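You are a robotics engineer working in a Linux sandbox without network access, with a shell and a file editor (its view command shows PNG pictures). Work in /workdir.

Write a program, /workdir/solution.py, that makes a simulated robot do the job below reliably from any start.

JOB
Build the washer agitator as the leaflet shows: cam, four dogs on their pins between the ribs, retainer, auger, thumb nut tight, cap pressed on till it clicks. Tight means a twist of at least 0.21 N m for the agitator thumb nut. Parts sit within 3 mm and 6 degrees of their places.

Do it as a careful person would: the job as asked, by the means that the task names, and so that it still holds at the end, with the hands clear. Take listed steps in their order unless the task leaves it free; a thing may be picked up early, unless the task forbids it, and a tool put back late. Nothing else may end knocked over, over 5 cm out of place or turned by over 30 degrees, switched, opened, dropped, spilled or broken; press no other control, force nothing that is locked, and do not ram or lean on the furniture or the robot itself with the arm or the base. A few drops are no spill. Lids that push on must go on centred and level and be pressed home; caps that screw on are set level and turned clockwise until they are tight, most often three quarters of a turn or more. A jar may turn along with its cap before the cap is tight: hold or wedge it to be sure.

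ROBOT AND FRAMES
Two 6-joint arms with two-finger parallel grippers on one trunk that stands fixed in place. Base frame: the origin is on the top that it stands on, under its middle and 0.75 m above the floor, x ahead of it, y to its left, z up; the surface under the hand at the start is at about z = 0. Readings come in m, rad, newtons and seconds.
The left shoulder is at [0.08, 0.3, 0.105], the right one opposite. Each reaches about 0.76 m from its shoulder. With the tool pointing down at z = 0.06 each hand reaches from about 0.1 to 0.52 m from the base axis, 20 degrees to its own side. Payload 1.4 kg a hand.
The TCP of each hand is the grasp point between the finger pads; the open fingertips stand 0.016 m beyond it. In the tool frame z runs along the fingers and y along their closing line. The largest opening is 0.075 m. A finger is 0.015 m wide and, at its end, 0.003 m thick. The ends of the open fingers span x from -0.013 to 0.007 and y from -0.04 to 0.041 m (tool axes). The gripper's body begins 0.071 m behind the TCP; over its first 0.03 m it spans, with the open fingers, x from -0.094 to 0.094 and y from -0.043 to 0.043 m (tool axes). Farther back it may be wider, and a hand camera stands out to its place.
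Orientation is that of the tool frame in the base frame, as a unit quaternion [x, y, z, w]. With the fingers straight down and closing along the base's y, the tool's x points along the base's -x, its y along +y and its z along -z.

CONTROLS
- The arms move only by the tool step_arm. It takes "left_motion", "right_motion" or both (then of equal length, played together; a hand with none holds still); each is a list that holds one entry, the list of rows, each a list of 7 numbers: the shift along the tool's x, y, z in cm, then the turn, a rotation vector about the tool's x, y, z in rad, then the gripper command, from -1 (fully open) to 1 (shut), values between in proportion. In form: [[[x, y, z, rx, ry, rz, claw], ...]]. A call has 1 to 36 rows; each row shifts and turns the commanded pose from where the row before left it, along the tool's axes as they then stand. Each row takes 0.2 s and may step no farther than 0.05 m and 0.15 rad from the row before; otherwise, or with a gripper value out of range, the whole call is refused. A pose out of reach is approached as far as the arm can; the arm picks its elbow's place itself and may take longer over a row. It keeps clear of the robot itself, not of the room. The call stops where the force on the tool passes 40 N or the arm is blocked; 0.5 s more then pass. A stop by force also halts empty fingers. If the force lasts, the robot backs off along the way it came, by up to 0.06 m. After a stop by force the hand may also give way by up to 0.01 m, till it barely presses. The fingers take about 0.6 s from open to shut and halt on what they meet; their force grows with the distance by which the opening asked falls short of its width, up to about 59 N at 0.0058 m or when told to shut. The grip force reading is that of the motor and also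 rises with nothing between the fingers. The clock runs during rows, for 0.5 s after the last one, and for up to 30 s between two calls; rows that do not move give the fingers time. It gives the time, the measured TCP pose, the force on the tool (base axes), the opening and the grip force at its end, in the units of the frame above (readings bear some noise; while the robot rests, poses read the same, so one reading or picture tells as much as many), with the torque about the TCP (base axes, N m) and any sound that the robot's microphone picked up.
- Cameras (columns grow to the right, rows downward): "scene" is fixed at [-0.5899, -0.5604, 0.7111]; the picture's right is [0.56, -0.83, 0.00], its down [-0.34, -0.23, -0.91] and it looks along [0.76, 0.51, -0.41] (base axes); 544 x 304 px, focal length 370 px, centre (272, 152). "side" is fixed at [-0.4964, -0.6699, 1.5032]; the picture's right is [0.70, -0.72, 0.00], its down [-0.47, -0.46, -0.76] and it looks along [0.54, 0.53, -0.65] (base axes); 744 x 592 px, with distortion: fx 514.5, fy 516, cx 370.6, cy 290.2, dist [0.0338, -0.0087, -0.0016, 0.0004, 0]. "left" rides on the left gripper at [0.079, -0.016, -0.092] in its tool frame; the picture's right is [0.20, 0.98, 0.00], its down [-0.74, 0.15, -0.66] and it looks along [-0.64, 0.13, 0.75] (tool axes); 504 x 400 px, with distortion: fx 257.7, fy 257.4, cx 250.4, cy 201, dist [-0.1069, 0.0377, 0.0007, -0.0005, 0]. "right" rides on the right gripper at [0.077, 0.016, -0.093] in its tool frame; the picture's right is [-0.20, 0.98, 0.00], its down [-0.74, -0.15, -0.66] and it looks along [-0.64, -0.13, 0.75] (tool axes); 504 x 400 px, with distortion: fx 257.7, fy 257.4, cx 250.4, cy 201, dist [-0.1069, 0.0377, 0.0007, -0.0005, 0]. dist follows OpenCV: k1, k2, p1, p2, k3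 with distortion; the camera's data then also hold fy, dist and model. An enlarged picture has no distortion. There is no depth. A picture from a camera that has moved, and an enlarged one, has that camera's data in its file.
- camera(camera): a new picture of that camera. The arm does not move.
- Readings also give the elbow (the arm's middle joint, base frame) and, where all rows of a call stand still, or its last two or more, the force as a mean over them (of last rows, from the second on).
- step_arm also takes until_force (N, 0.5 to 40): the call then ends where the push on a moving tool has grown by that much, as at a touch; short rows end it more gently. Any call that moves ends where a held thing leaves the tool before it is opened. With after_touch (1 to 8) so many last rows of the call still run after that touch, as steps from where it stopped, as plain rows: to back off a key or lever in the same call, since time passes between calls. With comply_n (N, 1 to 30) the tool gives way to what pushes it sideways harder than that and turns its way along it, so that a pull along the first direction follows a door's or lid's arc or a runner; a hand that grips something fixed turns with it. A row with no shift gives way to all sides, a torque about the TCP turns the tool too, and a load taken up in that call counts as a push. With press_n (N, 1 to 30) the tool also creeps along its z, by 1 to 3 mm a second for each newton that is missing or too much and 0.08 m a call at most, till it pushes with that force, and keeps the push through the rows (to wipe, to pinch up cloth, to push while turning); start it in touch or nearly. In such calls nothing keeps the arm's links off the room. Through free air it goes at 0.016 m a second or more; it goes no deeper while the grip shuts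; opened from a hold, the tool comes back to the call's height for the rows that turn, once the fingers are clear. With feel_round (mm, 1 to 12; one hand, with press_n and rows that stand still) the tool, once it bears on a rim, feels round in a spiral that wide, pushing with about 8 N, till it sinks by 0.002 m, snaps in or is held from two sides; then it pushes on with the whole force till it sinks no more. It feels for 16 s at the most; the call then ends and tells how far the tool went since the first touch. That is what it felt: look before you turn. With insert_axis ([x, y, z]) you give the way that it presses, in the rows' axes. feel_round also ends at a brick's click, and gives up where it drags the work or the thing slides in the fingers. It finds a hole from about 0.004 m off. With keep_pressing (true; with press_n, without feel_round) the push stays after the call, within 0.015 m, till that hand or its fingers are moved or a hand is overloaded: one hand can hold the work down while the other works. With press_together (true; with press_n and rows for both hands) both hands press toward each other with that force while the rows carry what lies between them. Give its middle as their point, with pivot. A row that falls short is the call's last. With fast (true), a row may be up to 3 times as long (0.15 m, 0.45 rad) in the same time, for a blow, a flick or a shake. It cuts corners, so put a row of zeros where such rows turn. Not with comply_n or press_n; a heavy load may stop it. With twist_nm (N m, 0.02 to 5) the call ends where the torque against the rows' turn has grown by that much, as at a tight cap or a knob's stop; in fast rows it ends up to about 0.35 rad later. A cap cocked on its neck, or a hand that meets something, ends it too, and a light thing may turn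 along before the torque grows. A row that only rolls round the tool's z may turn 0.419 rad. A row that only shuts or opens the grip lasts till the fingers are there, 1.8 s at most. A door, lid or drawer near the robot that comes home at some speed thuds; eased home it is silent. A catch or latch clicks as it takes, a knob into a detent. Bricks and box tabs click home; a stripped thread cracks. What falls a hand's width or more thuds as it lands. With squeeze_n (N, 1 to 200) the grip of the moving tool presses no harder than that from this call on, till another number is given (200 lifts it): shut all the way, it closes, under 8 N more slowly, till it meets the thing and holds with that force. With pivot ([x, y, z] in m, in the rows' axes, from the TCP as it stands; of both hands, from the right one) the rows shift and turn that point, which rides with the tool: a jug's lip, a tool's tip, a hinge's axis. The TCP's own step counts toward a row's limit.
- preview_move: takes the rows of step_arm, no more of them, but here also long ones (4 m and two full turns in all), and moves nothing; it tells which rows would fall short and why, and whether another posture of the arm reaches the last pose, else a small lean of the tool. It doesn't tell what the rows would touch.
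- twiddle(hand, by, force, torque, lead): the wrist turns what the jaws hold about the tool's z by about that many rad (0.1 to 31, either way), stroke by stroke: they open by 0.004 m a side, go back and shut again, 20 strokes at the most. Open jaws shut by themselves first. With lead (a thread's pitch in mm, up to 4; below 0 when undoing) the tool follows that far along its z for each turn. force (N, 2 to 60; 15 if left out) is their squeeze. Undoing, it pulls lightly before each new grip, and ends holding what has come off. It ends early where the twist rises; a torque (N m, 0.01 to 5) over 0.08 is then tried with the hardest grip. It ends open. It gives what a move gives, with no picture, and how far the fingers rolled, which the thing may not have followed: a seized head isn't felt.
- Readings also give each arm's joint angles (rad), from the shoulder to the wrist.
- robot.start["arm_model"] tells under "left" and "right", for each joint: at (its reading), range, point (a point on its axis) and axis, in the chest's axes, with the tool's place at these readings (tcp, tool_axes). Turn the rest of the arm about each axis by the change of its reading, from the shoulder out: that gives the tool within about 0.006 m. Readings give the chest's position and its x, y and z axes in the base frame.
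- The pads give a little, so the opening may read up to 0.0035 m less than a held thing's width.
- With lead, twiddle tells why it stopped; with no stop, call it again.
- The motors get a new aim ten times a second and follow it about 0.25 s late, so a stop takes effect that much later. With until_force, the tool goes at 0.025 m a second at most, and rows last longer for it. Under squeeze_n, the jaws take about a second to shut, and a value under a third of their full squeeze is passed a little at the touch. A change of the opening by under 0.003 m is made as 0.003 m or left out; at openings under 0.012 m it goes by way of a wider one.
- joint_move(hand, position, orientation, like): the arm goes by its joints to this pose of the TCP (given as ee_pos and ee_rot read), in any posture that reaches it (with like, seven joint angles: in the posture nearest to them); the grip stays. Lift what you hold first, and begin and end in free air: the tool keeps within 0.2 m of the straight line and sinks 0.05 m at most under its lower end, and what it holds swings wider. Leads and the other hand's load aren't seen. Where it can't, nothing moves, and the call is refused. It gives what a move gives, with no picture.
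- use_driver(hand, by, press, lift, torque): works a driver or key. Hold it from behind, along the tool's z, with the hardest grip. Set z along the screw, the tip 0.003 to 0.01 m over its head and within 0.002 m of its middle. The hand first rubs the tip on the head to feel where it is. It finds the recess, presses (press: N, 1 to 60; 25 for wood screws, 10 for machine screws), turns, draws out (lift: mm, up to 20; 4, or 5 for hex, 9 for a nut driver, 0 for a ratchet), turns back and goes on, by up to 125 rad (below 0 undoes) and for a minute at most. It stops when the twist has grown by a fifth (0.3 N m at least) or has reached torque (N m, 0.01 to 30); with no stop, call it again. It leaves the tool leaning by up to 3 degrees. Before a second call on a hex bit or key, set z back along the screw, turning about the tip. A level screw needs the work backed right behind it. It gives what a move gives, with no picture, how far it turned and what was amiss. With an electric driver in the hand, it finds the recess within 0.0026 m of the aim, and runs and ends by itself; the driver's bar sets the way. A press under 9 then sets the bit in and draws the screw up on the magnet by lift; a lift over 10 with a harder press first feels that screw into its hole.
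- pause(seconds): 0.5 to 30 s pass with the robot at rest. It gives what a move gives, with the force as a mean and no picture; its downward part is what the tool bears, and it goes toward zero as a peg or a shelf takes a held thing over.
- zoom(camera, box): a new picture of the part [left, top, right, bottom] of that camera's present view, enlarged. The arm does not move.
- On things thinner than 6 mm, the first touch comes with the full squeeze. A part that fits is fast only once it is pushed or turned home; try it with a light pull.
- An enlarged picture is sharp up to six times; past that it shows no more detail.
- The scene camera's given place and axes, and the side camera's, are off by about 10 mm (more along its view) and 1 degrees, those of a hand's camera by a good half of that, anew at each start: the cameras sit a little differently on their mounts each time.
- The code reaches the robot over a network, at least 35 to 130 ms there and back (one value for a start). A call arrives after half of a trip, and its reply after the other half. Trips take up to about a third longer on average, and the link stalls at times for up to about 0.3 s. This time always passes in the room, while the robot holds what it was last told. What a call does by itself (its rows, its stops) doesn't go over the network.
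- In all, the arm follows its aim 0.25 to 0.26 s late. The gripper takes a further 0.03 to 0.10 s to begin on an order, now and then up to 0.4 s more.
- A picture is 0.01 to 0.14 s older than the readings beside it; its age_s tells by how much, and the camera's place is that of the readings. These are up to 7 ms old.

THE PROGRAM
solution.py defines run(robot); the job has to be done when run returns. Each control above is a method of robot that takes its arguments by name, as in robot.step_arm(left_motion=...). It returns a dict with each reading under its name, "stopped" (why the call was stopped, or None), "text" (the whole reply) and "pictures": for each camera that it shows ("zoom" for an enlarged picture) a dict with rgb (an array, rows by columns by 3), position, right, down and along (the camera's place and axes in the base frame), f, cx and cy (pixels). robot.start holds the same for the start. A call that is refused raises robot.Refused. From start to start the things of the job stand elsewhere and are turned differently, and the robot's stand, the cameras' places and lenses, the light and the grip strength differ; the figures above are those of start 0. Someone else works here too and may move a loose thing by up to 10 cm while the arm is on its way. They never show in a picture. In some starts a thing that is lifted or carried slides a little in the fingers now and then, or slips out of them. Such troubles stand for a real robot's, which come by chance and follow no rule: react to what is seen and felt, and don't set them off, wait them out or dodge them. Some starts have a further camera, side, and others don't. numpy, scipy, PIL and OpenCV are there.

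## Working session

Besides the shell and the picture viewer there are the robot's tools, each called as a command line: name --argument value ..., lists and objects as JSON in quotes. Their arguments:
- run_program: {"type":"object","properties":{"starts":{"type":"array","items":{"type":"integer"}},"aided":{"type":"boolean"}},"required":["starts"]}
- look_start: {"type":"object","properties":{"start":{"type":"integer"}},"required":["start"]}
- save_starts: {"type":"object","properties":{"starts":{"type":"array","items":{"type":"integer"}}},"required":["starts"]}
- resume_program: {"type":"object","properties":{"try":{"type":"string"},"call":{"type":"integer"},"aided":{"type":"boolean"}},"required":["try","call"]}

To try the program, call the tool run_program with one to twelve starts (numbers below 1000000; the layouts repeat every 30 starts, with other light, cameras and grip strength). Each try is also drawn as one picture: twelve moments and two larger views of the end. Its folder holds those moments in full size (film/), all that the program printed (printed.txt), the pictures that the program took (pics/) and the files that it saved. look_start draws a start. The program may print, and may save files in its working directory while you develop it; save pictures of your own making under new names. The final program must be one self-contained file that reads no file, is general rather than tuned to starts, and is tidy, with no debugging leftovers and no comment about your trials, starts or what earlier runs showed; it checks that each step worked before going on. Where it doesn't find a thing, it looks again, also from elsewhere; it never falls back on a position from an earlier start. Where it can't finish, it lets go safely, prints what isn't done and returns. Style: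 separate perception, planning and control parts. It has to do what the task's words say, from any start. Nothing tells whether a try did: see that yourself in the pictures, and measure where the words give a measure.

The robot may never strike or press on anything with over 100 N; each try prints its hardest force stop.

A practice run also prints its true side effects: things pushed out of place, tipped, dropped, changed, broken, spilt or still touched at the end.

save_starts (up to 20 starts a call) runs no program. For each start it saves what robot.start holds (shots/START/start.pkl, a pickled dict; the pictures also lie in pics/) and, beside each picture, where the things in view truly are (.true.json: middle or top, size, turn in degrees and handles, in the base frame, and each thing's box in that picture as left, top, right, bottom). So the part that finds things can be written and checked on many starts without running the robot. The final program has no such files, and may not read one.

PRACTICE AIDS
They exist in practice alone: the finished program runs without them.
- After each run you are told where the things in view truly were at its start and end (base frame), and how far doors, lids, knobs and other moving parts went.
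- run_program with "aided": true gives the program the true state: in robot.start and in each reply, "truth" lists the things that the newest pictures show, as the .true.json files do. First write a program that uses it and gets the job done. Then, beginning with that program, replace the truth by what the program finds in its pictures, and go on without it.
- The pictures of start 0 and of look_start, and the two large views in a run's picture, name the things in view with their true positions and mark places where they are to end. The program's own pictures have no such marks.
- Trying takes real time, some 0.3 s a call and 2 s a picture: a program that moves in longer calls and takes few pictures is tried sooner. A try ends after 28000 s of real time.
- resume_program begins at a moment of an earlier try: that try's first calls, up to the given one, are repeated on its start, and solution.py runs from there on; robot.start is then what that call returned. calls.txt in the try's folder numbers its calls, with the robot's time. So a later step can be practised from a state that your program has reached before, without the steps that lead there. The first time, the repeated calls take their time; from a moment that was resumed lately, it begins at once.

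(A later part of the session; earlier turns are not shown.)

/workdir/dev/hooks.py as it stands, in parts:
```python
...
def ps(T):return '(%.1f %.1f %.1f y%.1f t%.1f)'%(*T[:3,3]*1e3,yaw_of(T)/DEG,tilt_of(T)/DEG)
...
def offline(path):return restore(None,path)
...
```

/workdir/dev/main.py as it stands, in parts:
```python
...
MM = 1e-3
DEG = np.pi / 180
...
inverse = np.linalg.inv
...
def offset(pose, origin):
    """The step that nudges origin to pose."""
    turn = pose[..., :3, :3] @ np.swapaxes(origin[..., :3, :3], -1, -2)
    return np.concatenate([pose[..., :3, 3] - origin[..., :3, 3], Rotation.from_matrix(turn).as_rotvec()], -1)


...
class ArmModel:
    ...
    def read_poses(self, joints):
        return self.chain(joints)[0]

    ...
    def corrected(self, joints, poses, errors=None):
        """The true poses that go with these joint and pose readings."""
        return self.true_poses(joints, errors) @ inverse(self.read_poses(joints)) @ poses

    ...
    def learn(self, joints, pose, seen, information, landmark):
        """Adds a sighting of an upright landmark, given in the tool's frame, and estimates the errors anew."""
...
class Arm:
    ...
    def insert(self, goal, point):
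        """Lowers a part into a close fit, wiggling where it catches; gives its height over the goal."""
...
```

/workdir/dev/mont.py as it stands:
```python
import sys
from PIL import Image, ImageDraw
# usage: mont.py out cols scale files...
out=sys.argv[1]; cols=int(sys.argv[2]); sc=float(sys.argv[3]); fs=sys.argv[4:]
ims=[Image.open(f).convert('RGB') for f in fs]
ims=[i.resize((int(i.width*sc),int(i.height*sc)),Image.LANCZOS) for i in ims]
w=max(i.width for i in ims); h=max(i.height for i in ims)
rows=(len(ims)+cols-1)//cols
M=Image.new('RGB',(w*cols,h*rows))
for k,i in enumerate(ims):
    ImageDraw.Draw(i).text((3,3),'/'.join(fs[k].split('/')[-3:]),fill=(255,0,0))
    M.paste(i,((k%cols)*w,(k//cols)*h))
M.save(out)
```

```bash
cd /workdir; awk '/== c.* fit dog 3/{p=1} p' runs/035_start78/log.txt | cut -c1-230 | head -75; awk '{k=$0; sub(/^c[0-9]+/,"",k); sub(/; dog retainer.*/,"",k); if(k!=p)print $1,k; p=k}' runs/035_start78/truth.txt | awk '{n=substr($1,2)+0; if(n>330 && n<440)print}' | cut -c1-260
```

```text
== c279 fit dog 3 t=396 cpu=71 wall=09:16:59 rss=217
  #70 c283 sight dog 0.69 (317.6 270.4 9.1 y1.2 t0.3) d [-1.3 -3.1 -0.7] [ 0.3 -0.1  0.1] 0.5s
   c287-288 settle [ 0.1  0.1  1.5  0.1 -3.2  0.5] lag [ 1.3 -0.3  2. ]
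   c289-289 shut 25.8 mm 21 N
  #71 c291 sight_load dog 0.78 (-0.5 -6.6 20.0 y90.0 t170.6) d [0.1 0.  0.6] [-0.3  0.3 -0.1] 0.3s
   c281-291 take left dog (317.6 270.4 9.1 y1.2 t0.3)
  #72 c293 sight_load dog 0.81 (-0.7 -6.6 20.4 y89.9 t170.4) d [-0.3 -0.   0.3] [ 0.1 -0.2 -0. ] 0.3s
   c296-300 lower [-0.3  0.6 -1.7  7.2  6.  -4.2] lag [ 2.4  0.5 10. ] F [ 2.1 -1.5  5. ]
  #73 c304 sight dog 0.73 (280.4 60.8 3.0 y46.3 t0.2) d [0.1 1.4 1.4] [-0.1  0.2  1.1] 0.3s
  #74 c307 sight dog 0.76 (281.8 59.8 2.5 y46.4 t0.1) d [ 1.3 -1.  -0.5] [-0.1  0.1  0.1] 0.5s
   c311-311 settle [ 0.3 -0.2  0.3  9.8  0.4  1. ] lag [ 0.9 -1.   3.4]
   c312-312 shut 25.8 mm 22 N
  #75 c314 sight_load dog 0.83 (-1.0 -6.8 19.0 y90.1 t179.5) d [ 0.7 -0.2  0.8] [0.2 0.5 0.1] 0.2s
   c305-314 take left dog (281.8 59.8 2.5 y46.4 t0.1)
  #76 c316 sight_load dog 0.83 (-1.1 -6.8 19.0 y90.1 t179.4) d [-0. -0.  0.] [0.1 0.1 0.1] 0.3s
   c319-323 lower [-0.2  0.8 -2.1  8.3  5.2 -2.7] lag [ 1.  -3.6  9.1] F [ 1.2 -1.6  9.1]
  #77 c327 sight dog 0.76 (150.0 60.0 3.3 y60.4 t0.4) d [-0.2  0.7  1.2] [0.1 0.4 0.2] 0.3s
  #78 c330 sight dog 0.78 (150.8 60.2 2.9 y60.6 t0.4) d [ 0.8  0.2 -0.4] [0.1 0.3 0.2] 0.6s
   c334-334 settle [-0.1  0.7 -0.4  6.   1.1  0.7] lag [ 0.6 -2.2  3.1]
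   c335-335 shut 25.8 mm 22 N
  #79 c337 sight_load dog 0.84 (0.3 -6.8 20.9 y90.3 t178.8) d [-0.3 -0.2  0.6] [0.8 0.4 0.2] 0.2s
   c328-337 take left dog (150.8 60.2 2.9 y60.6 t0.4)
  #80 c339 sight_load dog 0.81 (0.3 -6.8 20.9 y90.3 t178.8) d [ 0. -0. -0.] [ 0.1 -0.   0.1] 0.2s
   c342-346 lower [-0.4  0.8 -1.7  0.2  5.5  4.3] lag [ 0.5 -3.3 10.1] F [ 1.8 -1.4  6. ]
  #81 c350 sight dog 0.73 (279.7 59.3 2.8 y44.8 t0.2) d [-0.7  0.1  1. ] [0.  0.2 0.1] 0.3s
  #82 c353 sight dog 0.77 (280.3 60.0 1.8 y45.1 t0.2) d [ 0.6  0.7 -1. ] [0.  0.2 0.2] 0.6s
   c357-358 settle [ 0.2 -0.6  1.  -1.9  3.1 -1.9] lag [ 0.2 -1.5  3.2]
   c359-359 shut 25.8 mm 22 N
  #83 c361 sight_load dog 0.84 (-0.5 -6.8 18.9 y90.0 t179.3) d [ 0.1 -0.2 -0.2] [0.3 0.2 0.1] 0.3s
   c351-361 take left dog (280.3 60.0 1.8 y45.1 t0.2)
  #84 c363 sight_load dog 0.84 (-0.5 -6.8 18.8 y90.0 t179.2) d [ 0. -0. -0.] [0.1 0.  0.1] 0.3s
   c366-370 lower [ 0.3  0.5 -2.2 13.5  2.6 -0.1] lag [-0.6 -3.1  9.3] F [ 1.3 -2.6  8.5]
  #85 c374 sight dog 0.78 (149.2 60.5 2.6 y60.2 t0.5) d [-0.5  1.   0.4] [0.2 0.5 0.2] 0.3s
!! c375 Trying to fit dog 3: no grasp suits the dog.
== c375 recover right opening 33.8
  #86 c380 sight base 0.68 (187.4 -71.0 -0.5 y81.6 t0.4) d [-0.2 -0.4  0.9] [0.4 0.2 0.3] 0.3s
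  #87 c383 sight dog 0.74 (154.0 56.4 1.5 y61.1 t0.5) d [ 4.8 -4.1 -1.1] [0.3 0.4 0.9] 0.5s
   c387-390 settle [ 0.2 -0.6  0.4  2.  -1.9  1.6] lag [-1.5 -0.7  1.5]
   c391-391 shut 25.8 mm 23 N
  #88 c393 sight_load dog 0.79 (-3.5 -6.7 20.6 y89.7 t177.9) d [-3.3 -0.1  1. ] [ 0.3  1.6 -0.2] 0.3s
   c381-393 take right dog (154.0 56.4 1.5 y61.1 t0.5)
  #89 c395 sight_load dog 0.83 (-3.3 -6.6 20.4 y89.6 t177.7) d [ 0.2  0.1 -0.2] [-0.1  0.2 -0.1] 0.3s
!! c401 Trying to fit dog 3: the right arm fell short of its aim.
== c401 recover right opening 25.8
   c403-403 shut 25.8 mm 23 N
  #90 c406 sight base 0.67 (186.8 -71.0 -0.5 y81.8 t0.3) d [-0.6 -0.   0. ] [0.2 0.2 0.1] 0.3s
  #91 c408 sight_load dog 0.73 (-3.6 -6.7 20.8 y89.7 t177.9) d [-0.3 -0.2  0.3] [ 0.1 -0.1  0.1] 0.3s
   c415-417 lower [-1.1 -2.  -5.9 -2.   2.8 -0.5] lag [0.  0.7 0.9] F [0.8 1.5 1.7]
  #92 c421 sight dog 0.72 (151.3 60.3 1.3 y163.4 t0.3) d [-3.8  2.  -6. ] [ 0.1  0.3 -1.6] 0.3s
  #93 c424 sight dog 0.66 (150.4 61.1 0.2 y163.6 t0.1) d [-0.9  0.8 -1.2] [ 0.1 -0.1  0.1] 0.5s
   c428-428 settle [ 0.2 -0.  -0.2 -2.8  3.1 -1.3] lag [0.2 0.5 4.1]
   c429-429 shut 25.8 mm 22 N
  #94 c431 sight_load dog 0.70 (1.6 -6.6 17.4 y88.9 t179.6) d [ 2.7  0.  -0.3] [-0.3  0.4 -1.2] 0.3s
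   c422-431 take right dog (150.4 61.1 0.2 y163.6 t0.1)
  #95 c433 sight_load dog 0.88 (2.1 -6.4 16.9 y89.0 t179.6) d [ 0.5  0.1 -0.6] [0.1 0.3 0.1] 0.3s
  #96 c435 sight cam 0.30 (178.8 -78.7 72.5 y79.2 t0.0) d [ 4.2 -8.6  3.5] [ 0.   0.  14.6] 0.6s
!! c435 Trying to fit dog 3: the cam is not where it was.
== c435 recover right opening 25.8
   c437-437 shut 25.8 mm 22 N
  #97 c440 sight base 0.69 (187.2 -70.8 -0.9 y81.8 t0.3) d [ 0.3  0.2 -0.4] [ 0.3  0.1 -0. ] 0.3s
  #98 c442 sight_load dog 0.72 (1.6 -6.6 17.4 y88.9 t179.6) d [-0.4 -0.1  0.5] [-0.1 -0.3 -0.1] 0.3s
   c445-450 lower [-0.5 -1.  -0.  -6.5  4.4 -5.2] lag [ 1.3  1.9 10.8] F [1.3 5.3 7. ]
  #99 c454 sight dog 0.65 (151.4 62.0 1.5 y164.0 t0.4) d [ 0.6 -0.1  1.3] [ 0.1  0.4 -1.3] 0.3s
  #100 c457 sight dog 0.70 (151.8 62.6 0.4 y163.6 t0.1) d [ 0.3  0.6 -1.2] [-0.1  0.1 -0.4] 0.6s
   c461-461 settle [ 0.7  0.  -0.  -7.1  2.6 -3.6] lag [-0.5  1.8  3.5]
   c462-462 shut 25.8 mm 23 N
  #101 c464 sight_load dog 0.73 (1.0 -6.6 20.1 y89.3 t179.2) d [1.2 0.  0.1] [-0.7  0.  -0.7] 0.3s
   c455-464 take right dog (151.8 62.6 0.4 y163.6 t0.1)
  #102 c466 sight_load dog 0.87 (1.4 -6.4 19.5 y89.2 t178.9) d [ 0.4  0.2 -0.5] [-0.2  0.2 -0.2] 0.3s
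  #103 c468 sight cam 0.29 (178.9 -78.8 72.3 y86.0 t0.1) d [ 4.  -8.9  3.7] [ 0.   0.  21.3] 0.7s
!! c468 Trying to fit dog 3: the cam is not where it was.
== c468 recover right opening 25.8
   c470-470 shut 25.8 mm 23 N
  #104 c473 sight base 0.71 (186.8 -70.7 -0.5 y82.0 t0.4) d [-0.4  0.2  0.4] [0.3 0.1 0.2] 0.3s
  #105 c475 sight_load dog 0.72 (1.1 -6.5 19.9 y89.3 t179.2) d [-0.3 -0.1  0.4] [ 0.1 -0.3  0.1] 0.3s
c336  base [179 -84  76] y-99.0 t0; cam [179 -83  90] y-27.0 t0; dog [154  69  33] y60.0 t1; dog [149 -75  85] y-130.0 t0; dog [188 -53  85] y139.0 t0
c337  base [179 -84  76] y-99.0 t0; cam [179 -83  90] y-27.0 t0; dog [154  69  34] y60.0 t1; dog [149 -75  85] y-130.0 t0; dog [188 -53  85] y139.0 t0
c338  base [179 -84  76] y-99.0 t0; cam [179 -83  90] y-27.0 t0; dog [283  65  41] y45.0 t1; dog [149 -75  85] y-130.0 t0; dog [188 -53  85] y139.0 t0
c340  base [179 -84  76] y-99.0 t0; cam [179 -83  90] y-27.0 t0; dog [286  63  17] y45.0 t1; dog [149 -75  85] y-130.0 t0; dog [188 -53  85] y139.0 t0
c341  base [179 -84  76] y-99.0 t0; cam [179 -83  90] y-27.0 t0; dog [287  64  15] y45.0 t1; dog [149 -75  85] y-130.0 t0; dog [188 -53  85] y139.0 t0
c342  base [179 -84  76] y-99.0 t0; cam [179 -83  90] y-27.0 t0; dog [286  65  11] y45.0 t1; dog [149 -75  85] y-130.0 t0; dog [188 -53  85] y139.0 t0
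c343  base [179 -84  76] y-99.0 t0; cam [179 -83  90] y-27.0 t0; dog [286  65   9] y45.0 t1; dog [149 -75  85] y-130.0 t0; dog [188 -53  85] y139.0 t0
c344  base [179 -84  76] y-99.0 t0; cam [179 -83  90] y-27.0 t0; dog [286  65   7] y45.0 t1; dog [149 -75  85] y-130.0 t0; dog [188 -53  85] y139.0 t0
c348  base [179 -84  76] y-99.0 t0; cam [179 -83  90] y-27.0 t0; dog [286  65   7] y45.0 t0; dog [149 -75  85] y-130.0 t0; dog [188 -53  85] y139.0 t0
c359  base [179 -84  76] y-99.0 t0; cam [179 -83  90] y-27.0 t0; dog [287  65   7] y45.0 t0; dog [149 -75  85] y-130.0 t0; dog [188 -53  85] y139.0 t0
c360  base [179 -84  76] y-99.0 t0; cam [179 -83  90] y-27.0 t0; dog [284  68  34] y45.0 t1; dog [149 -75  85] y-130.0 t0; dog [188 -53  85] y139.0 t0
c362  base [179 -84  76] y-99.0 t0; cam [179 -83  90] y-27.0 t0; dog [157  65  39] y60.0 t1; dog [149 -75  85] y-130.0 t0; dog [188 -53  85] y139.0 t0
c364  base [179 -84  76] y-99.0 t0; cam [179 -83  90] y-27.0 t0; dog [156  66  16] y60.0 t1; dog [149 -75  85] y-130.0 t0; dog [188 -53  85] y139.0 t0
c365  base [179 -84  76] y-99.0 t0; cam [179 -83  90] y-27.0 t0; dog [155  67  13] y60.0 t1; dog [149 -75  85] y-130.0 t0; dog [188 -53  85] y139.0 t0
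c366  base [179 -84  76] y-99.0 t0; cam [179 -83  90] y-27.0 t0; dog [155  66  11] y60.0 t1; dog [149 -75  85] y-130.0 t0; dog [188 -53  85] y139.0 t0
c367  base [179 -84  76] y-99.0 t0; cam [179 -83  90] y-27.0 t0; dog [155  66   7] y60.0 t1; dog [149 -75  85] y-130.0 t0; dog [188 -53  85] y139.0 t0
c372  base [179 -84  76] y-99.0 t0; cam [179 -83  90] y-27.0 t0; dog [155  66   7] y60.0 t0; dog [149 -75  85] y-130.0 t0; dog [188 -53  85] y139.0 t0
c380  base [179 -84  76] y-99.0 t0; cam [179 -83  90] y-27.0 t0; dog [323 322  15] y1.0 t0; dog [155  66   7] y60.0 t0; dog [149 -75  85] y-130.0 t0; dog [188 -53  85] y139.0 t0
c383  base [179 -84  76] y-99.0 t0; cam [179 -83  90] y-27.0 t0; dog [155  66   7] y60.0 t0; dog [149 -75  85] y-130.0 t0; dog [188 -53  85] y139.0 t0
c391  base [179 -84  76] y-99.0 t0; cam [179 -83  90] y-27.0 t0; dog [156  67   7] y60.0 t0; dog [149 -75  85] y-130.0 t0; dog [188 -53  85] y139.0 t0
c392  base [179 -84  76] y-99.0 t0; cam [179 -83  90] y-27.0 t0; dog [156  65  35] y60.0 t1; dog [149 -75  85] y-130.0 t0; dog [188 -53  85] y139.0 t0
c394  base [179 -84  76] y-99.0 t0; cam [179 -83  90] y-27.0 t0; dog [207 -67 115] y48.0 t3; dog [149 -75  85] y-130.0 t0; dog [188 -53  85] y139.0 t0
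c396  base [179 -84  76] y-99.0 t0; cam [179 -83  90] y-27.0 t0; dog [207 -67 115] y47.0 t3; dog [149 -75  85] y-130.0 t0; dog [188 -53  85] y139.0 t0
c397  base [179 -84  76] y-99.0 t0; cam [179 -83  90] y-27.0 t0; dog [206 -67 115] y47.0 t3; dog [149 -75  85] y-130.0 t0; dog [188 -53  85] y139.0 t0
c399  base [179 -84  76] y-99.0 t0; cam [179 -83  90] y-27.0 t0; dog [206 -67 116] y47.0 t3; dog [149 -75  85] y-130.0 t0; dog [188 -53  85] y139.0 t0
c401  base [179 -84  76] y-99.0 t0; cam [179 -83  90] y-27.0 t0; dog [207 -67 116] y47.0 t3; dog [149 -75  85] y-130.0 t0; dog [188 -53  85] y139.0 t0
c404  base [179 -84  76] y-99.0 t0; cam [179 -83  90] y-27.0 t0; dog [203 -72 165] y47.0 t3; dog [149 -75  85] y-130.0 t0; dog [188 -53  85] y139.0 t0
c405  base [179 -84  76] y-99.0 t0; cam [179 -83  90] y-27.0 t0; dog [ 156 -136  153] y149.0 t19; dog [149 -75  85] y-130.0 t0; dog [188 -53  85] y139.0 t0
c406  base [179 -84  76] y-99.0 t0; cam [179 -83  90] y-27.0 t0; dog [323 322  15] y1.0 t0; dog [ 156 -136  153] y149.0 t19; dog [149 -75  85] y-130.0 t0; dog [188 -53  85] y139.0 t0
c407  base [179 -84  76] y-99.0 t0; cam [179 -83  90] y-27.0 t0; dog [323 322  15] y1.0 t0; dog [142  48  46] y163.0 t1; dog [149 -75  85] y-130.0 t0; dog [188 -53  85] y139.0 t0
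c408  base [179 -84  76] y-99.0 t0; cam [179 -83  90] y-27.0 t0; dog [142  48  46] y163.0 t1; dog [149 -75  85] y-130.0 t0; dog [188 -53  85] y139.0 t0
c409  base [179 -84  76] y-99.0 t0; cam [179 -83  90] y-27.0 t0; dog [144  58  19] y163.0 t2; dog [149 -75  85] y-130.0 t0; dog [188 -53  85] y139.0 t0
c410  base [179 -84  76] y-99.0 t0; cam [179 -83  90] y-27.0 t0; dog [144  55  16] y163.0 t2; dog [149 -75  85] y-130.0 t0; dog [188 -53  85] y139.0 t0
c411  base [179 -84  76] y-99.0 t0; cam [179 -83  90] y-27.0 t0; dog [143  51  13] y163.0 t2; dog [149 -75  85] y-130.0 t0; dog [188 -53  85] y139.0 t0
c412  base [179 -84  76] y-99.0 t0; cam [179 -83  90] y-27.0 t0; dog [142  51  13] y164.0 t2; dog [149 -75  85] y-130.0 t0; dog [188 -53  85] y139.0 t0
c413  base [179 -84  76] y-99.0 t0; cam [179 -83  90] y-27.0 t0; dog [142  50  13] y163.0 t2; dog [149 -75  85] y-130.0 t0; dog [188 -53  85] y139.0 t0
c414  base [179 -84  76] y-99.0 t0; cam [179 -83  90] y-27.0 t0; dog [143  52  16] y163.0 t2; dog [149 -75  85] y-130.0 t0; dog [188 -53  85] y139.0 t0
c416  base [179 -84  76] y-99.0 t0; cam [179 -83  90] y-27.0 t0; dog [143  53  16] y163.0 t2; dog [149 -75  85] y-130.0 t0; dog [188 -53  85] y139.0 t0
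c417  base [179 -84  76] y-99.0 t0; cam [179 -83  90] y-27.0 t0; dog [143  54  14] y163.0 t2; dog [149 -75  85] y-130.0 t0; dog [188 -53  85] y139.0 t0
c419  base [179 -84  76] y-99.0 t0; cam [179 -83  90] y-27.0 t0; dog [140  55   7] y163.0 t0; dog [149 -75  85] y-130.0 t0; dog [188 -53  85] y139.0 t0
c429  base [179 -84  76] y-99.0 t0; cam [179 -83  90] y-27.0 t0; dog [139  55   7] y163.0 t1; dog [149 -75  85] y-130.0 t0; dog [188 -53  85] y139.0 t0
c430  base [179 -84  76] y-99.0 t0; cam [179 -83  90] y-27.0 t0; dog [139  52  34] y163.0 t2; dog [149 -75  85] y-130.0 t0; dog [188 -53  85] y139.0 t0
c432  base [179 -84  76] y-99.0 t0; cam [179 -83  90] y-27.0 t0; dog [203 -70 118] y49.0 t3; dog [149 -75  85] y-130.0 t0; dog [188 -53  85] y139.0 t0
c434  base [179 -84  76] y-99.0 t0; cam [179 -84  90] y-27.0 t0; dog [202 -73 114] y48.0 t2; dog [149 -75  85] y-131.0 t0; dog [187 -53  85] y138.0 t0
c438  base [179 -84  76] y-99.0 t0; cam [179 -84  90] y-27.0 t0; dog [200 -76 161] y48.0 t2; dog [149 -75  85] y-131.0 t0; dog [187 -53  85] y138.0 t0
c439  base [179 -84  76] y-99.0 t0; cam [179 -84  90] y-27.0 t0; dog [ 152 -141  154] y150.0 t20; dog [149 -75  85] y-131.0 t0; dog [187 -53  85] y138.0 t0
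```

```bash
cd /workdir; awk '/== c.* fit dog 3/{exit} {print}' runs/035_start78/log.txt | grep -E "base|cam|calibrate|==|lower|wiggle" | cut -c1-200
```

```text
  #1 c1 camera_mount fingers 0.98 (-3.1 -10.0 -1.7 y-0.2 t0.3) d [ -3.1 -10.   -1.7] [ 0.2 -0.2 -0.2] 0.1s
  #2 c2 camera_mount fingers 0.98 (-2.1 -8.5 -5.7 y-0.1 t0.4) d [-2.1 -8.5 -5.7] [ 0.4 -0.1 -0.1] 0.1s
== c2 find the base t=0 cpu=1 wall=09:06:11 rss=137
  #3 c6 detect base 0.70 (173.5 -75.2 5.5 y79.1 t3.5) 0.4s
  #4 c7 sight base 0.72 (173.6 -75.4 6.0 y78.9 t3.5) d [ 0.1 -0.2  0.5] [ 1.9  2.9 -0.1] 0.2s
  #5 c8 sight base 0.72 (173.7 -75.4 6.0 y78.9 t3.5) d [ 0.  -0.  -0.1] [1.9 2.9 0.1] 0.2s
  #6 c10 sight base 0.72 (182.7 -78.1 2.5 y79.2 t1.0) d [-2.1  1.8  2.5] [0.9 0.5 0.1] 0.3s
  #7 c12 sight base 0.75 (180.5 -82.6 -2.2 y80.7 t0.9) d [-0.9 -2.1 -2.2] [-0.8  0.5 -0.3] 0.3s
  #8 c14 sight base 0.76 (183.0 -74.7 1.9 y81.5 t0.9) d [1.5 4.  1.9] [ 0.8 -0.3 -0.3] 0.3s
  #9 c16 sight base 0.74 (166.4 -75.8 -6.5 y83.8 t2.0) d [-16.5   2.3  -6.5] [-1.8  0.8  2.9] 0.3s
  #10 c18 sight base 0.74 (202.1 -82.8 2.5 y78.9 t1.3) d [15.9 -8.   2.5] [ 0.9 -1.  -2.3] 0.3s
  #11 c20 sight base 0.69 (189.9 -71.7 0.8 y81.8 t0.3) d [ 0.6 -0.   0.8] [0.3 0.1 0.3] 0.2s
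   c5-20 calibrate [ 0.  -0.3  4.2 -5.3  1.6 -3.4] [-6.6 -1.8 -0.3] [ 0.2 -0.6  0. ] [-5.]
== c25 find the parts t=33 cpu=12 wall=09:07:22 rss=178
  #18 c28 detect cam 0.76 (241.6 304.5 15.4 y-0.9 t4.1) 0.5s
  #19 c29 sight cam 0.81 (242.0 304.8 14.4 y-0.6 t4.4) d [ 0.4  0.3 -1.1] [ 0.2 -0.2  0.3] 0.7s
  #20 c30 sight cam 0.78 (242.1 304.9 14.4 y-0.6 t4.4) d [0.1 0.1 0.1] [ 0. -0. -0.] 1.4s
  #21 c32 sight cam 0.81 (228.6 299.2 8.1 y-0.4 t0.3) d [-2.  -0.   0.1] [-0.2 -0.3  0. ] 1.3s
  #22 c34 sight cam 0.80 (227.4 299.6 7.7 y0.3 t0.6) d [-1.2 -0.6 -0.3] [-0.1  0.6  0.1] 1.3s
  #23 c36 sight cam 0.79 (227.6 301.6 7.6 y1.2 t0.5) d [-0.2  0.6 -0.4] [ 0.1  0.5 -0. ] 0.8s
  #24 c38 sight cam 0.79 (227.6 301.4 7.5 y1.6 t0.3) d [-0.4  0.1 -0.5] [-0.1 -0.3  0.1] 0.8s
  #25 c40 sight cam 0.85 (226.9 302.2 8.2 y1.8 t0.4) d [-0.8  1.   0.2] [0.4 0.1 0.3] 0.9s
  #26 c43 sight cam 0.78 (227.4 300.8 8.1 y1.1 t0.2) d [-0.1 -0.4  0.1] [ 0.1  0.2 -0.3] 0.8s
   c27-43 calibrate [ 0.  -0.3  0.1  3.6 -1.5  2.3] [ 0.1  0.3 -0.4] [-0.2  0.1 -0.1] [1.6]
== c52 fit the cam t=102 cpu=33 wall=09:09:30 rss=217
  #34 c55 sight cam 0.84 (225.4 301.8 8.2 y1.5 t0.4) d [-2.1  0.6  0.2] [0.2 0.4 0.2] 0.9s
  #35 c63 sight_load cam 0.82 (-7.1 0.1 37.1 y-179.8 t160.1) d [-0.1  0.1 -0.1] [-0.2 -0.1  0.1] 0.4s
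   c53-63 take left cam (225.4 301.8 8.2 y1.5 t0.4)
  #36 c65 sight_load cam 0.79 (-7.2 0.1 37.3 y-179.8 t160.0) d [-0.2  0.   0.2] [ 0.  -0.1  0.1] 0.4s
   c68-73 lower [ 1.   3.1 -0.8 23.3 -1.3 -5.6] lag [ 0.8 -2.1  8.9] F [ 1.1 -0.3  4.4]
  #37 c77 sight cam 0.80 (278.0 56.7 1.7 y60.2 t0.6) d [-1.  -0.1  0.8] [-0.6  0.2 -0.1] 0.6s
  #38 c81 sight cam 0.77 (287.7 65.2 -0.8 y61.1 t0.7) d [ 9.7  8.4 -2.4] [0.6 0.3 0.9] 0.9s
  #39 c95 sight_load cam 0.82 (6.3 0.1 33.3 y-179.6 t163.4) d [ 2.2  0.1 -1.6] [ 0.  -0.5  0.2] 0.4s
   c79-95 take right cam (287.7 65.2 -0.8 y61.1 t0.7)
  #40 c97 sight_load cam 0.79 (6.4 0.2 33.2 y-179.8 t163.3) d [ 0.1  0.1 -0.1] [-0.1  0.2 -0.1] 0.4s
  #41 c99 sight base 0.60 (189.6 -70.5 -0.4 y81.3 t0.6) d [ 0.4  1.2 -0.4] [ 0.6  0.2 -0.3] 0.3s
  #42 c102 sight_load cam 0.78 (6.4 0.2 33.2 y-179.7 t163.2) d [ 0. -0.  0.] [0. 0. 0.] 0.4s
  #43 c103 sight base 0.63 (189.1 -70.5 -0.7 y81.3 t0.7) d [-0.5  0.1 -0.3] [0.6 0.2 0. ] 0.3s
   c107-143 lower [  3.9   3.5   1.5  13.7 -10.4   2.8] lag [-6.3 -5.5  8.6] F [-0.5 -1.3  8.4]
  #44 c147 sight cam 0.78 (188.3 -71.3 70.8 y66.8 t0.6) d [2.7 4.3 1.1] [0.6 0.2 0.7] 0.8s
  #45 c148 sight base 0.70 (187.7 -70.6 -1.4 y81.3 t0.6) d [-1.4 -0.2 -0.7] [0.6 0.2 0. ] 0.3s
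   c147-148 check_seat [ 0.6 -0.7  0.2  0.6  0.2  0.5] base [179 -84  76] y-99.0 t0; cam [180 -84  90] y-24.0 t0
== c148 fit dog 1 t=216 cpu=50 wall=09:12:29 rss=217
   c164-168 lower [ 0.1 -0.1 -1.4  5.4  3.8  0.1] lag [ 1.3 -1.5  8.7] F [ 2.3 -2.2  6.2]
  #53 c188 sight cam 0.71 (187.7 -76.7 69.2 y67.1 t1.0) d [ 0.  -6.1 -1.4] [0.9 0.4 0.4] 0.8s
  #55 c192 sight cam 0.71 (188.1 -77.9 69.3 y66.9 t0.9) d [ 0.5 -1.2  0. ] [ 0.8  0.5 -0.2] 0.7s
   c195-205 lower [ 0.3  0.5  0.  -9.1  6.5 -4.4] lag [-2.7 -0.9  7.6] F [-0.2 -0.3  3.3]
  #57 c210 sight cam 0.73 (188.8 -74.2 69.6 y66.1 t0.9) d [0.7 3.7 0.4] [ 0.8  0.4 -0.8] 0.7s
   c209-210 check_seat [ 0.1 -0.5  1.4  0.   0.3  0.2] base [179 -84  76] y-99.0 t0; cam [180 -84  90] y-25.0 t0; dog [187 -53  85] y141.0 t0
== c210 fit dog 2 t=299 cpu=60 wall=09:14:28 rss=217
   c226-231 lower [-0.5  0.5 -1.4 10.   8.6 -5.7] lag [ 2.7 -2.3 12.2] F [ 3.4 -2.5  8.6]
  #65 c251 sight cam 0.60 (176.6 -73.8 68.4 y65.6 t0.4) d [-12.2   0.4  -1.2] [ 0.1  0.4 -0.5] 0.8s
  #67 c255 sight cam 0.60 (175.2 -73.3 68.3 y66.3 t0.6) d [-1.4  0.5 -0.1] [0.3 0.5 0.7] 0.8s
   c262-264 lower [ -0.2  -2.2 -15.6  -6.1   5.2  -2.2] lag [-0.2  1.7  2.1] F [1.2 1.4 3.6]
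   c265-265 wiggle 2.5 (148.6 -70.1 107.5 y-38.1 t178.5) F [ 0.6 -0.1  0.3]
   c266-274 lower [-0.9 -0.4 -0.3 -5.8 11.5 -0.2] lag [ 0.2 -0.6  9.5] F [0.5 1.  7.5]
  #69 c279 sight cam 0.53 (175.4 -69.6 68.1 y64.2 t0.3) d [ 0.3  3.7 -0.2] [-0.   0.3 -2.1] 0.7s
   c278-279 check_seat [ 1.2 -0.8  3.1 -0.   0.2  1.5] base [179 -84  76] y-99.0 t0; cam [179 -83  90] y-27.0 t0; dog [149 -75  85] y-130.0 t0; dog [188 -53  85] y139.0 t0
```

```bash
cd /workdir; cat src/40_model.py; python3 dev/mont.py tmp/m78.jpg 3 0.8 runs/035_start78/fits/0{86,90,96}.jpg
```

```text
# ======================================================================================
# Perception: where the hand truly is
# ======================================================================================

JOINTS = [0, 1, 3, 4, 5, 6]  # the readings that belong to real joints
ELBOW_FOLD = 2.19  # folded farther, the hand meets the upper arm


class ArmModel:
    """An arm's kinematics, as its readings have them and as its camera shows them to be."""
    DOUBT = np.r_[0.01, 0.015, 0.025, 0.045, 0.045, 0.045, [1.5 * MM] * 3, [0.008] * 3, 3 * MM]

    def __init__(self, start, hand):
        given = start["arm_model"][hand]
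        chest = np.array(start["chest position"])
        self.home, self.limits = np.array(given["at"])[JOINTS], np.array(given["range"])[JOINTS]
        self.limits[2, 1] = ELBOW_FOLD
        self.points, self.axes = np.array(given["point"])[JOINTS] + chest, unit(np.array(given["axis"])[JOINTS])
        self.home_tool = frame(given["tcp"] + chest, Rotation.from_matrix(np.transpose(given["tool_axes"])).as_rotvec())
        self.errors = np.zeros(13)  # the joints' zero errors, the tool's shift and turn on the wrist, and a height
        self.sightings = []

    def chain(self, joints):
        """For rows of joint angles: the tool's poses, and each joint's point and axis."""
        moved = np.tile(np.eye(4), (len(joints), 1, 1))
        points, axes = [], []
        for point, axis, angles in zip(self.points, self.axes, (joints - self.home).T):
            points.append(moved[:, :3, :3] @ point + moved[:, :3, 3])
            axes.append(moved[:, :3, :3] @ axis)
            link = np.tile(np.eye(4), (len(joints), 1, 1))
            link[:, :3, :3] = Rotation.from_rotvec(angles[:, None] * axis).as_matrix()
            link[:, :3, 3] = point - link[:, :3, :3] @ point
            moved = moved @ link
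        return moved @ self.home_tool, np.stack(points, 1), np.stack(axes, 1)

    def read_poses(self, joints):
        return self.chain(joints)[0]

    def anchor(self, errors):
        """The shift of the whole arm that leaves the tool's place at the start as it is read."""
        return frame(offset(self.home_tool, self.read_poses(self.home[None] + errors[:6])[0])[:3] + errors[12] * UP)

    def true_poses(self, joints, errors=None):
        errors = self.errors if errors is None else errors
        return self.anchor(errors) @ self.read_poses(joints + errors[:6]) @ frame(errors[6:9], errors[9:12])

    def true_wrists(self, joints):
        """Where the two big joints behind the hand are."""
        return apply(self.anchor(self.errors), self.chain(joints + self.errors[:6])[1][:, 3:5])

    def corrected(self, joints, poses, errors=None):
        """The true poses that go with these joint and pose readings."""
        return self.true_poses(joints, errors) @ inverse(self.read_poses(joints)) @ poses

    def azimuth(self, points):
        return np.arctan2(*(points[..., :2] - self.points[0, :2]).T[::-1])

    def solve(self, poses):
        """Joint readings that truly give these poses, and how far they stay from their limits (< 0: no way)."""
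        goals = inverse(self.anchor(self.errors)) @ poses @ inverse(frame(self.errors[6:9], self.errors[9:12]))
        joints = np.tile((0, 0.3, 1.5, 1.3, np.pi / 2, 0), (len(goals), 1))
        joints[:, 0] = self.azimuth(goals[:, :3, 3])
        joints[:, 5] = (joints[:, 0] - np.arctan2(goals[:, 1, 0], goals[:, 0, 0])) % (2 * np.pi) - np.pi
        joints[:, [0, 5]] *= np.sign(self.axes[0, 2])
        for _ in range(14):
            reached, points, axes = self.chain(joints)
            miss = offset(goals, reached) * (1, 1, 1, 0.2, 0.2, 0.2)
            rates = np.concatenate([np.cross(axes, reached[:, None, :3, 3] - points), 0.2 * axes], 2)
            step = np.linalg.solve(rates @ rates.transpose(0, 2, 1) + 1e-5 * np.eye(6), rates @ miss[..., None])[..., 0]
            joints += step / np.maximum(1, 2 * np.abs(step).max(1, keepdims=True))
        joints -= self.errors[:6]
        room = np.minimum(joints - self.limits[:, 0], self.limits[:, 1] - joints).min(1)
        return joints, np.where(norm(miss) < 0.2 * MM, room, -1)

    def learn(self, joints, pose, seen, information, landmark):
        """Adds a sighting of an upright landmark, given in the tool's frame, and estimates the errors anew."""
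        doubt = inverse(information + np.eye(6)) + np.diag([0.5 * MM] * 3 + [0.004] * 3) ** 2
        self.sightings.append((joints, pose, seen, np.linalg.cholesky(inverse(doubt)).T, landmark))
        joints, poses, seen, weights, landmarks = zip(*self.sightings)
        joints, poses, seen, weights = map(np.array, (joints, poses, seen, weights))
        distinct = list(dict.fromkeys(landmarks))
        which = [distinct.index(landmark) for landmark in landmarks]

        def places(unknowns):
            return np.array([nudge(landmark.pose, np.r_[x, y, 0, 0, 0, yaw])
                             for landmark, (x, y, yaw) in zip(distinct, unknowns[13:].reshape(-1, 3))])

        def misfit(unknowns):
            expected = inverse(self.corrected(joints, poses, unknowns[:13])) @ places(unknowns)[which]
            return np.r_[(weights @ offset(expected, seen)[..., None]).ravel(), unknowns[:13] / self.DOUBT]

        best = least_squares(misfit, np.r_[self.errors, np.zeros(3 * len(distinct))], loss="soft_l1", f_scale=2,
                             x_scale=0.01).x
        self.errors = best[:13]
        for landmark, place in zip(distinct, places(best)):
            landmark.pose = place
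```

```bash
cd /workdir; grep -E "^c([0-9]|1[0-9]|2[0-2]) " runs/035_start78/truth.txt | cut -c1-50 | awk '{k=$0; sub(/^c[0-9]+/,"",k); if(k!=p)print; p=k}'; python3 dev/mont.py tmp/m78.jpg 4 0.8 runs/035_start78/fits/00{5,6,7,8,9}.jpg runs/035_start78/fits/01{0,1}.jpg runs/035_start78/fits/096.jpg; grep -h "calibrate" runs/035_*/log.txt | cut -c1-120
```

```text
c1 base [179 -84  76] y-99.0 t0; cam [227 300  26]
c10 base [179 -84  76] y-99.0 t0; cam [227 300  26
   c5-20 calibrate [ 0.   0.2 -0.6  1.5 -0.5 -1.5] [-0.2  1.5 -0. ] [ 0.6 -0.5 -0.1] [-0.7]
   c27-43 calibrate [-0.  -0.3 -0.8 -0.9 -0.4  4.6] [ 0.3 -0.3 -0.1] [-0.1 -0.1 -0.1] [0.7]
   c5-20 calibrate [-0.  -0.   0.1  1.5 -0.8  1.9] [ 0.2  0.4 -0.7] [ 0.3 -0.4  0. ] [-0.5]
   c27-44 calibrate [ 0.  -0.5  0.4  4.6  0.3  2.6] [-0. -0. -3.] [-0.1 -0.  -0.1] [0.1]
   c5-20 calibrate [ 0.  -0.3  4.2 -5.3  1.6 -3.4] [-6.6 -1.8 -0.3] [ 0.2 -0.6  0. ] [-5.]
   c27-43 calibrate [ 0.  -0.3  0.1  3.6 -1.5  2.3] [ 0.1  0.3 -0.4] [-0.2  0.1 -0.1] [1.6]
   c5-20 calibrate [-0.  -0.1  0.6 -0.9 -0.1 -0.2] [0.  0.4 0.5] [ 0.4  0.2 -0. ] [-0.6]
   c29-46 calibrate [-0.  -0.5 -1.2 -1.1 -0.   2.9] [ 0.5 -0.1 -0.9] [-0.  -0.1 -0.1] [0.7]
   c5-20 calibrate [ 0.   0.  -0.1 -0.6 -1.7  0.2] [ 0.5 -2.   2.4] [ 0.2 -0.3  0.1] [1.9]
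   c29-45 calibrate [-0.  -0.4 -0.   3.8 -0.3 -4.3] [ 0.6 -0.2 -1.4] [-0.1 -0.   0.1] [1.3]
   c5-20 calibrate [ 0.  -0.1  1.  -4.2  0.1  0.8] [-0.   0.4  0.8] [-0.2  0.1 -0. ] [-0.7]
   c27-44 calibrate [-0.  -0.2 -0.4  2.2 -1.6  3.8] [ 0.4 -0.3 -1.1] [-0.2 -0.1 -0.1] [1.4]
   c5-20 calibrate [ 0.   0.4  0.4  2.  -0.1 -2.1] [0.6 2.1 0. ] [ 1.2 -0.5 -0.2] [-1.4]
   c29-45 calibrate [-0.  -0.5 -0.7  1.8  1.  -0.2] [ 0.2 -0.  -1.1] [ 0.2 -0.2  0. ] [0.8]
   c5-20 calibrate [ 0.   0.   0.7 -2.   1.1  0. ] [-0.1  0.   0.2] [ 0.2 -0.4 -0. ] [-0.8]
   c27-43 calibrate [ 0.  -0.3 -0.6 -2.2 -0.6  2.7] [-0.1 -0.4 -1.9] [-0.3  0.2 -0. ] [-1.7]
   c5-20 calibrate [-0.   0.2  0.7 -1.9 -1.3 -2.3] [ 1.3  1.3 -0.3] [ 1.  -0.1 -0.2] [-1.8]
   c27-44 calibrate [ 0.  -0.3 -0.6  2.4  1.9  0.6] [-0.1  0.1 -0.3] [-0.5 -0.5 -0. ] [0.8]
   c5-20 calibrate [-0.   0.6 -0.1  1.2  0.5 -3.4] [ 0.3  1.4 -0.1] [ 0.7 -0.3 -0.2] [-2.]
   c27-44 calibrate [ 0.  -0.4 -0.2  1.4 -0.4  4.6] [ 0.1 -0.1 -0.9] [ 0.  -0.3 -0.1] [1.3]
   c5-20 calibrate [-0.   0.2  0.9  0.5  1.  -4.8] [-0.3  0.5  0.4] [ 0.5 -0.1 -0.2] [-1.2]
   c30-49 calibrate [-0.  -0.8 -0.2  0.3  0.7  1.8] [ 0.4  0.  -0.9] [ 0.3  0.1 -0.1] [1.6]
   c5-24 calibrate [ 0.   0.4 -0.   0.5 -0.4 -3.6] [0.2 0.3 1.1] [ 0.2 -0.4 -0.1] [-0.1]
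   c31-47 calibrate [-0.  -0.6 -0.5  2.4  2.   3. ] [ 0.3 -0.3 -0.8] [-0.   0.  -0.1] [1.3]
```

View /workdir/tmp/m78.jpg

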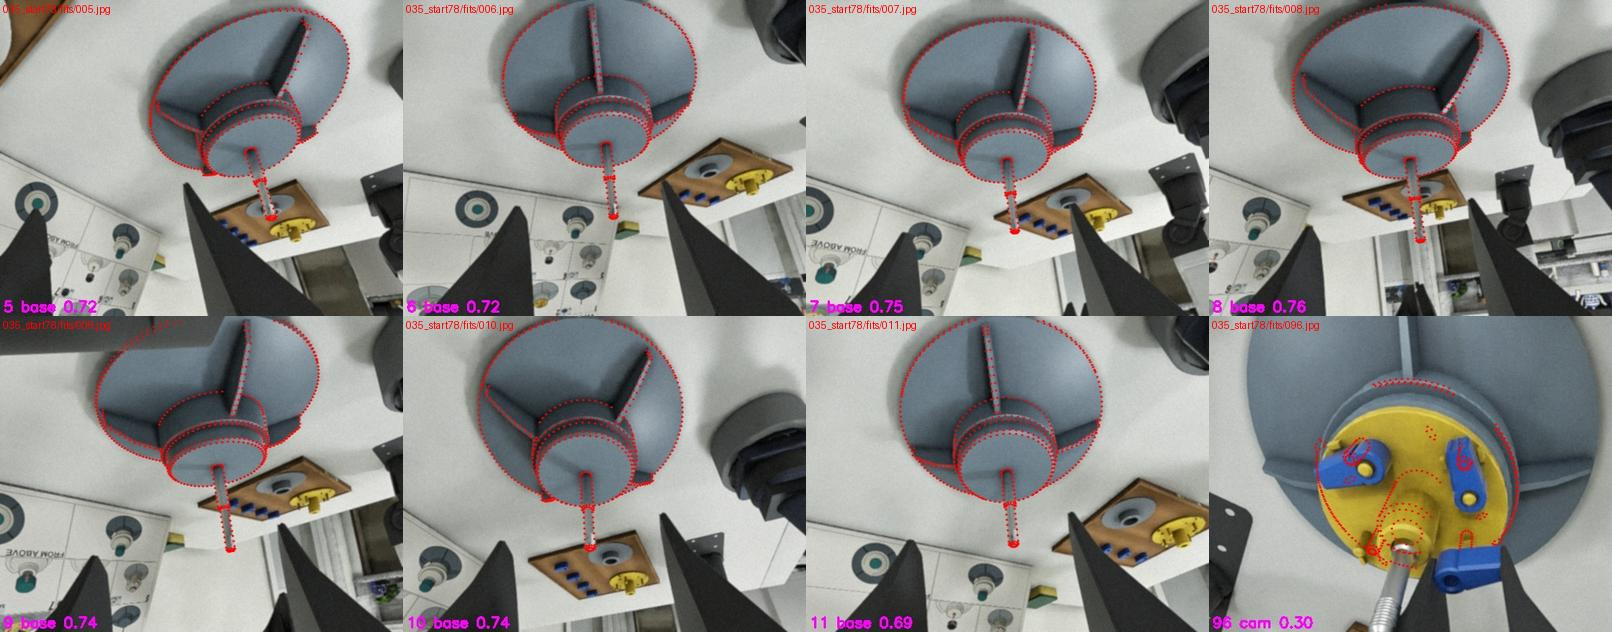

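```bash
cd /workdir; cat > tmp/q78.py <<'E'
import sys; sys.path.insert(0,'/workdir/dev')
from hooks import *
import glob
def refit(m,S):
    m.sightings=[];m.errors=np.zeros(13)
    for j,p,s,w,l in S:
        m.sightings.append((j,p,s,w,l))
    j,p,s,w,l=m.sightings.pop()
    # reuse learn with an equivalent information
    doubt=inverse(w.T@w)-np.diag([0.5*MM]*3+[.004]*3)**2
    m.learn(j,p,s,inverse(doubt)-np.eye(6),l)
def resid(m,S):
    return [offset(m.corrected(j[None],p)[0]@s,l.pose)*(1e3,1e3,1e3,1/DEG,1/DEG,1/DEG) for j,p,s,w,l in S]
if __name__=='__main__':
  job=offline('runs/035_start78/state_c25.pkl');m=job.right.arm.model;S=list(m.sightings)
  for (j,p,s,w,l),r in zip(S,resid(m,S)):print(j/DEG,r, 'FK diff',offset(p,m.read_poses(j[None])[0])*(1e3,1e3,1e3,1/DEG,1/DEG,1/DEG))
  for out in (4,5):
    T=[x for i,x in enumerate(S) if i!=out];refit(m,T)
    print('without',out,m.errors[:6]/DEG,m.errors[6:9]*1e3,ps(T[0][4].pose))
    for r in resid(m,S):print('   ',r)
E
python3 tmp/q78.py; head -24 runs/035_start78/calls.txt | tr '\n' ';'; grep -E "SHORT|TEXT|STOP" runs/035_start78/log.txt | head
```

```text
[ 16.7 -27.5 106.7  84.5  78.1 -36.4] [ 1.6 -1.5 -0.6  0.4 -0.2  0.1] FK diff [-0.3 -0.1 -0.1 -0.   0.   0. ]
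[ 80.3 -37.5 115.6  80.1 105.8  36.8] [-0.7  0.1  0.5 -0.1  0.   0. ] FK diff [-0.2  0.4  0.3  0.1  0.   0.1]
[ 54.9 -46.1 112.8  85.6  85.2  -2.7] [ 0.9  2.1 -0.1 -0.6  0.2 -0.2] FK diff [ 0.   0.1  0.5  0.1 -0.1  0. ]
[ 11.6 -41.  122.7  83.7  52.6 -60.8] [-0.2  1.9  2.   0.8 -0.  -0.3] FK diff [-0.2  0.2  0.5 -0.  -0.1  0.1]
[ 33.4 -61.3 122.7  84.7  69.9 -20.1] [-13.8   4.1  -3.4  -1.7   0.6   2.7] FK diff [-0.2 -0.1  0.1 -0.   0.1 -0. ]
[ 46.1 -23.8 104.3  85.2  78.4 -29.8] [15.2 -4.5  0.9  0.8 -0.8 -2.2] FK diff [ 0.  -0.1  0.3  0.1 -0.  -0.1]
[ 69.4 -25.4 104.8  84.9  97.2  30.7] [ 0.3 -0.   0.5  0.2  0.1  0.2] FK diff [-0.1 -0.2  0.5  0.   0.   0.1]
without 4 [ 0.   0.   1.8 -3.2  1.8 -3.2] [-4.7 -1.8 -1.2] (186.0 -75.6 0.0 y81.2 t0.0)
    [ 0.4 -0.6 -0.7  0.3 -0.1  0.3]
    [-0.5  0.2  0.5 -0.1  0.2  0.2]
    [-0.5  0.1 -1.2 -0.7  0.3 -0. ]
    [-0.7  2.5  1.2  0.6  0.1 -0.1]
    [-17.1   2.6  -5.4  -1.9   0.8   2.9]
    [15.6 -5.   0.8  0.6 -0.7 -2. ]
    [0.  0.4 0.6 0.1 0.2 0.4]
without 5 [-0.  -0.6  4.2 -5.   1.7 -2.9] [-2.   1.1  0. ] (185.6 -73.9 0.0 y81.3 t0.0)
    [ 1.4 -1.8 -0.2  0.5 -0.4 -0.1]
    [-0.5  0.1  0.4  0.  -0.  -0.1]
    [ 1.   0.6 -0.4 -0.5  0.2 -0.4]
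    [ 0.2  0.5  1.   0.9 -0.  -0.5]
    [-13.8   3.4  -4.7  -1.6   0.7   2.6]
    [15.8 -7.6  1.7  0.8 -0.9 -2.4]
    [-0.1 -0.2  1.3  0.2 -0.   0.1]
1 0.1 s camera;2 0.6 s camera;3 2.9 s step_arm;4 5.1 s step_arm;5 9.4 s step_arm;6 9.5 s camera;7 10.2 s zoom;8 10.6 s zoom;9 12.9 s step_arm;10 13.1 s zoom;11 15.2 s step_arm;12 15.4 s zoom;13 17.8 s step_arm;14 17.9 s zoom;15 20.3 s step_arm;16 20.4 s zoom;17 22.9 s step_arm;18 23.0 s zoom;19 26.0 s step_arm;20 26.2 s zoom;21 32.6 s step_arm;22 32.8 s camera;23 34.2 s zoom;24 34.9 s zoom;   c94-94 drive SHORT right [ -1.2  -2.6  -9.  -23.5  12.1   0.4] [56.7 27.8 83.6 54.5 86.7 -1. ] [56.8 27.  82.9 54.7 86.8 -0.8]
```

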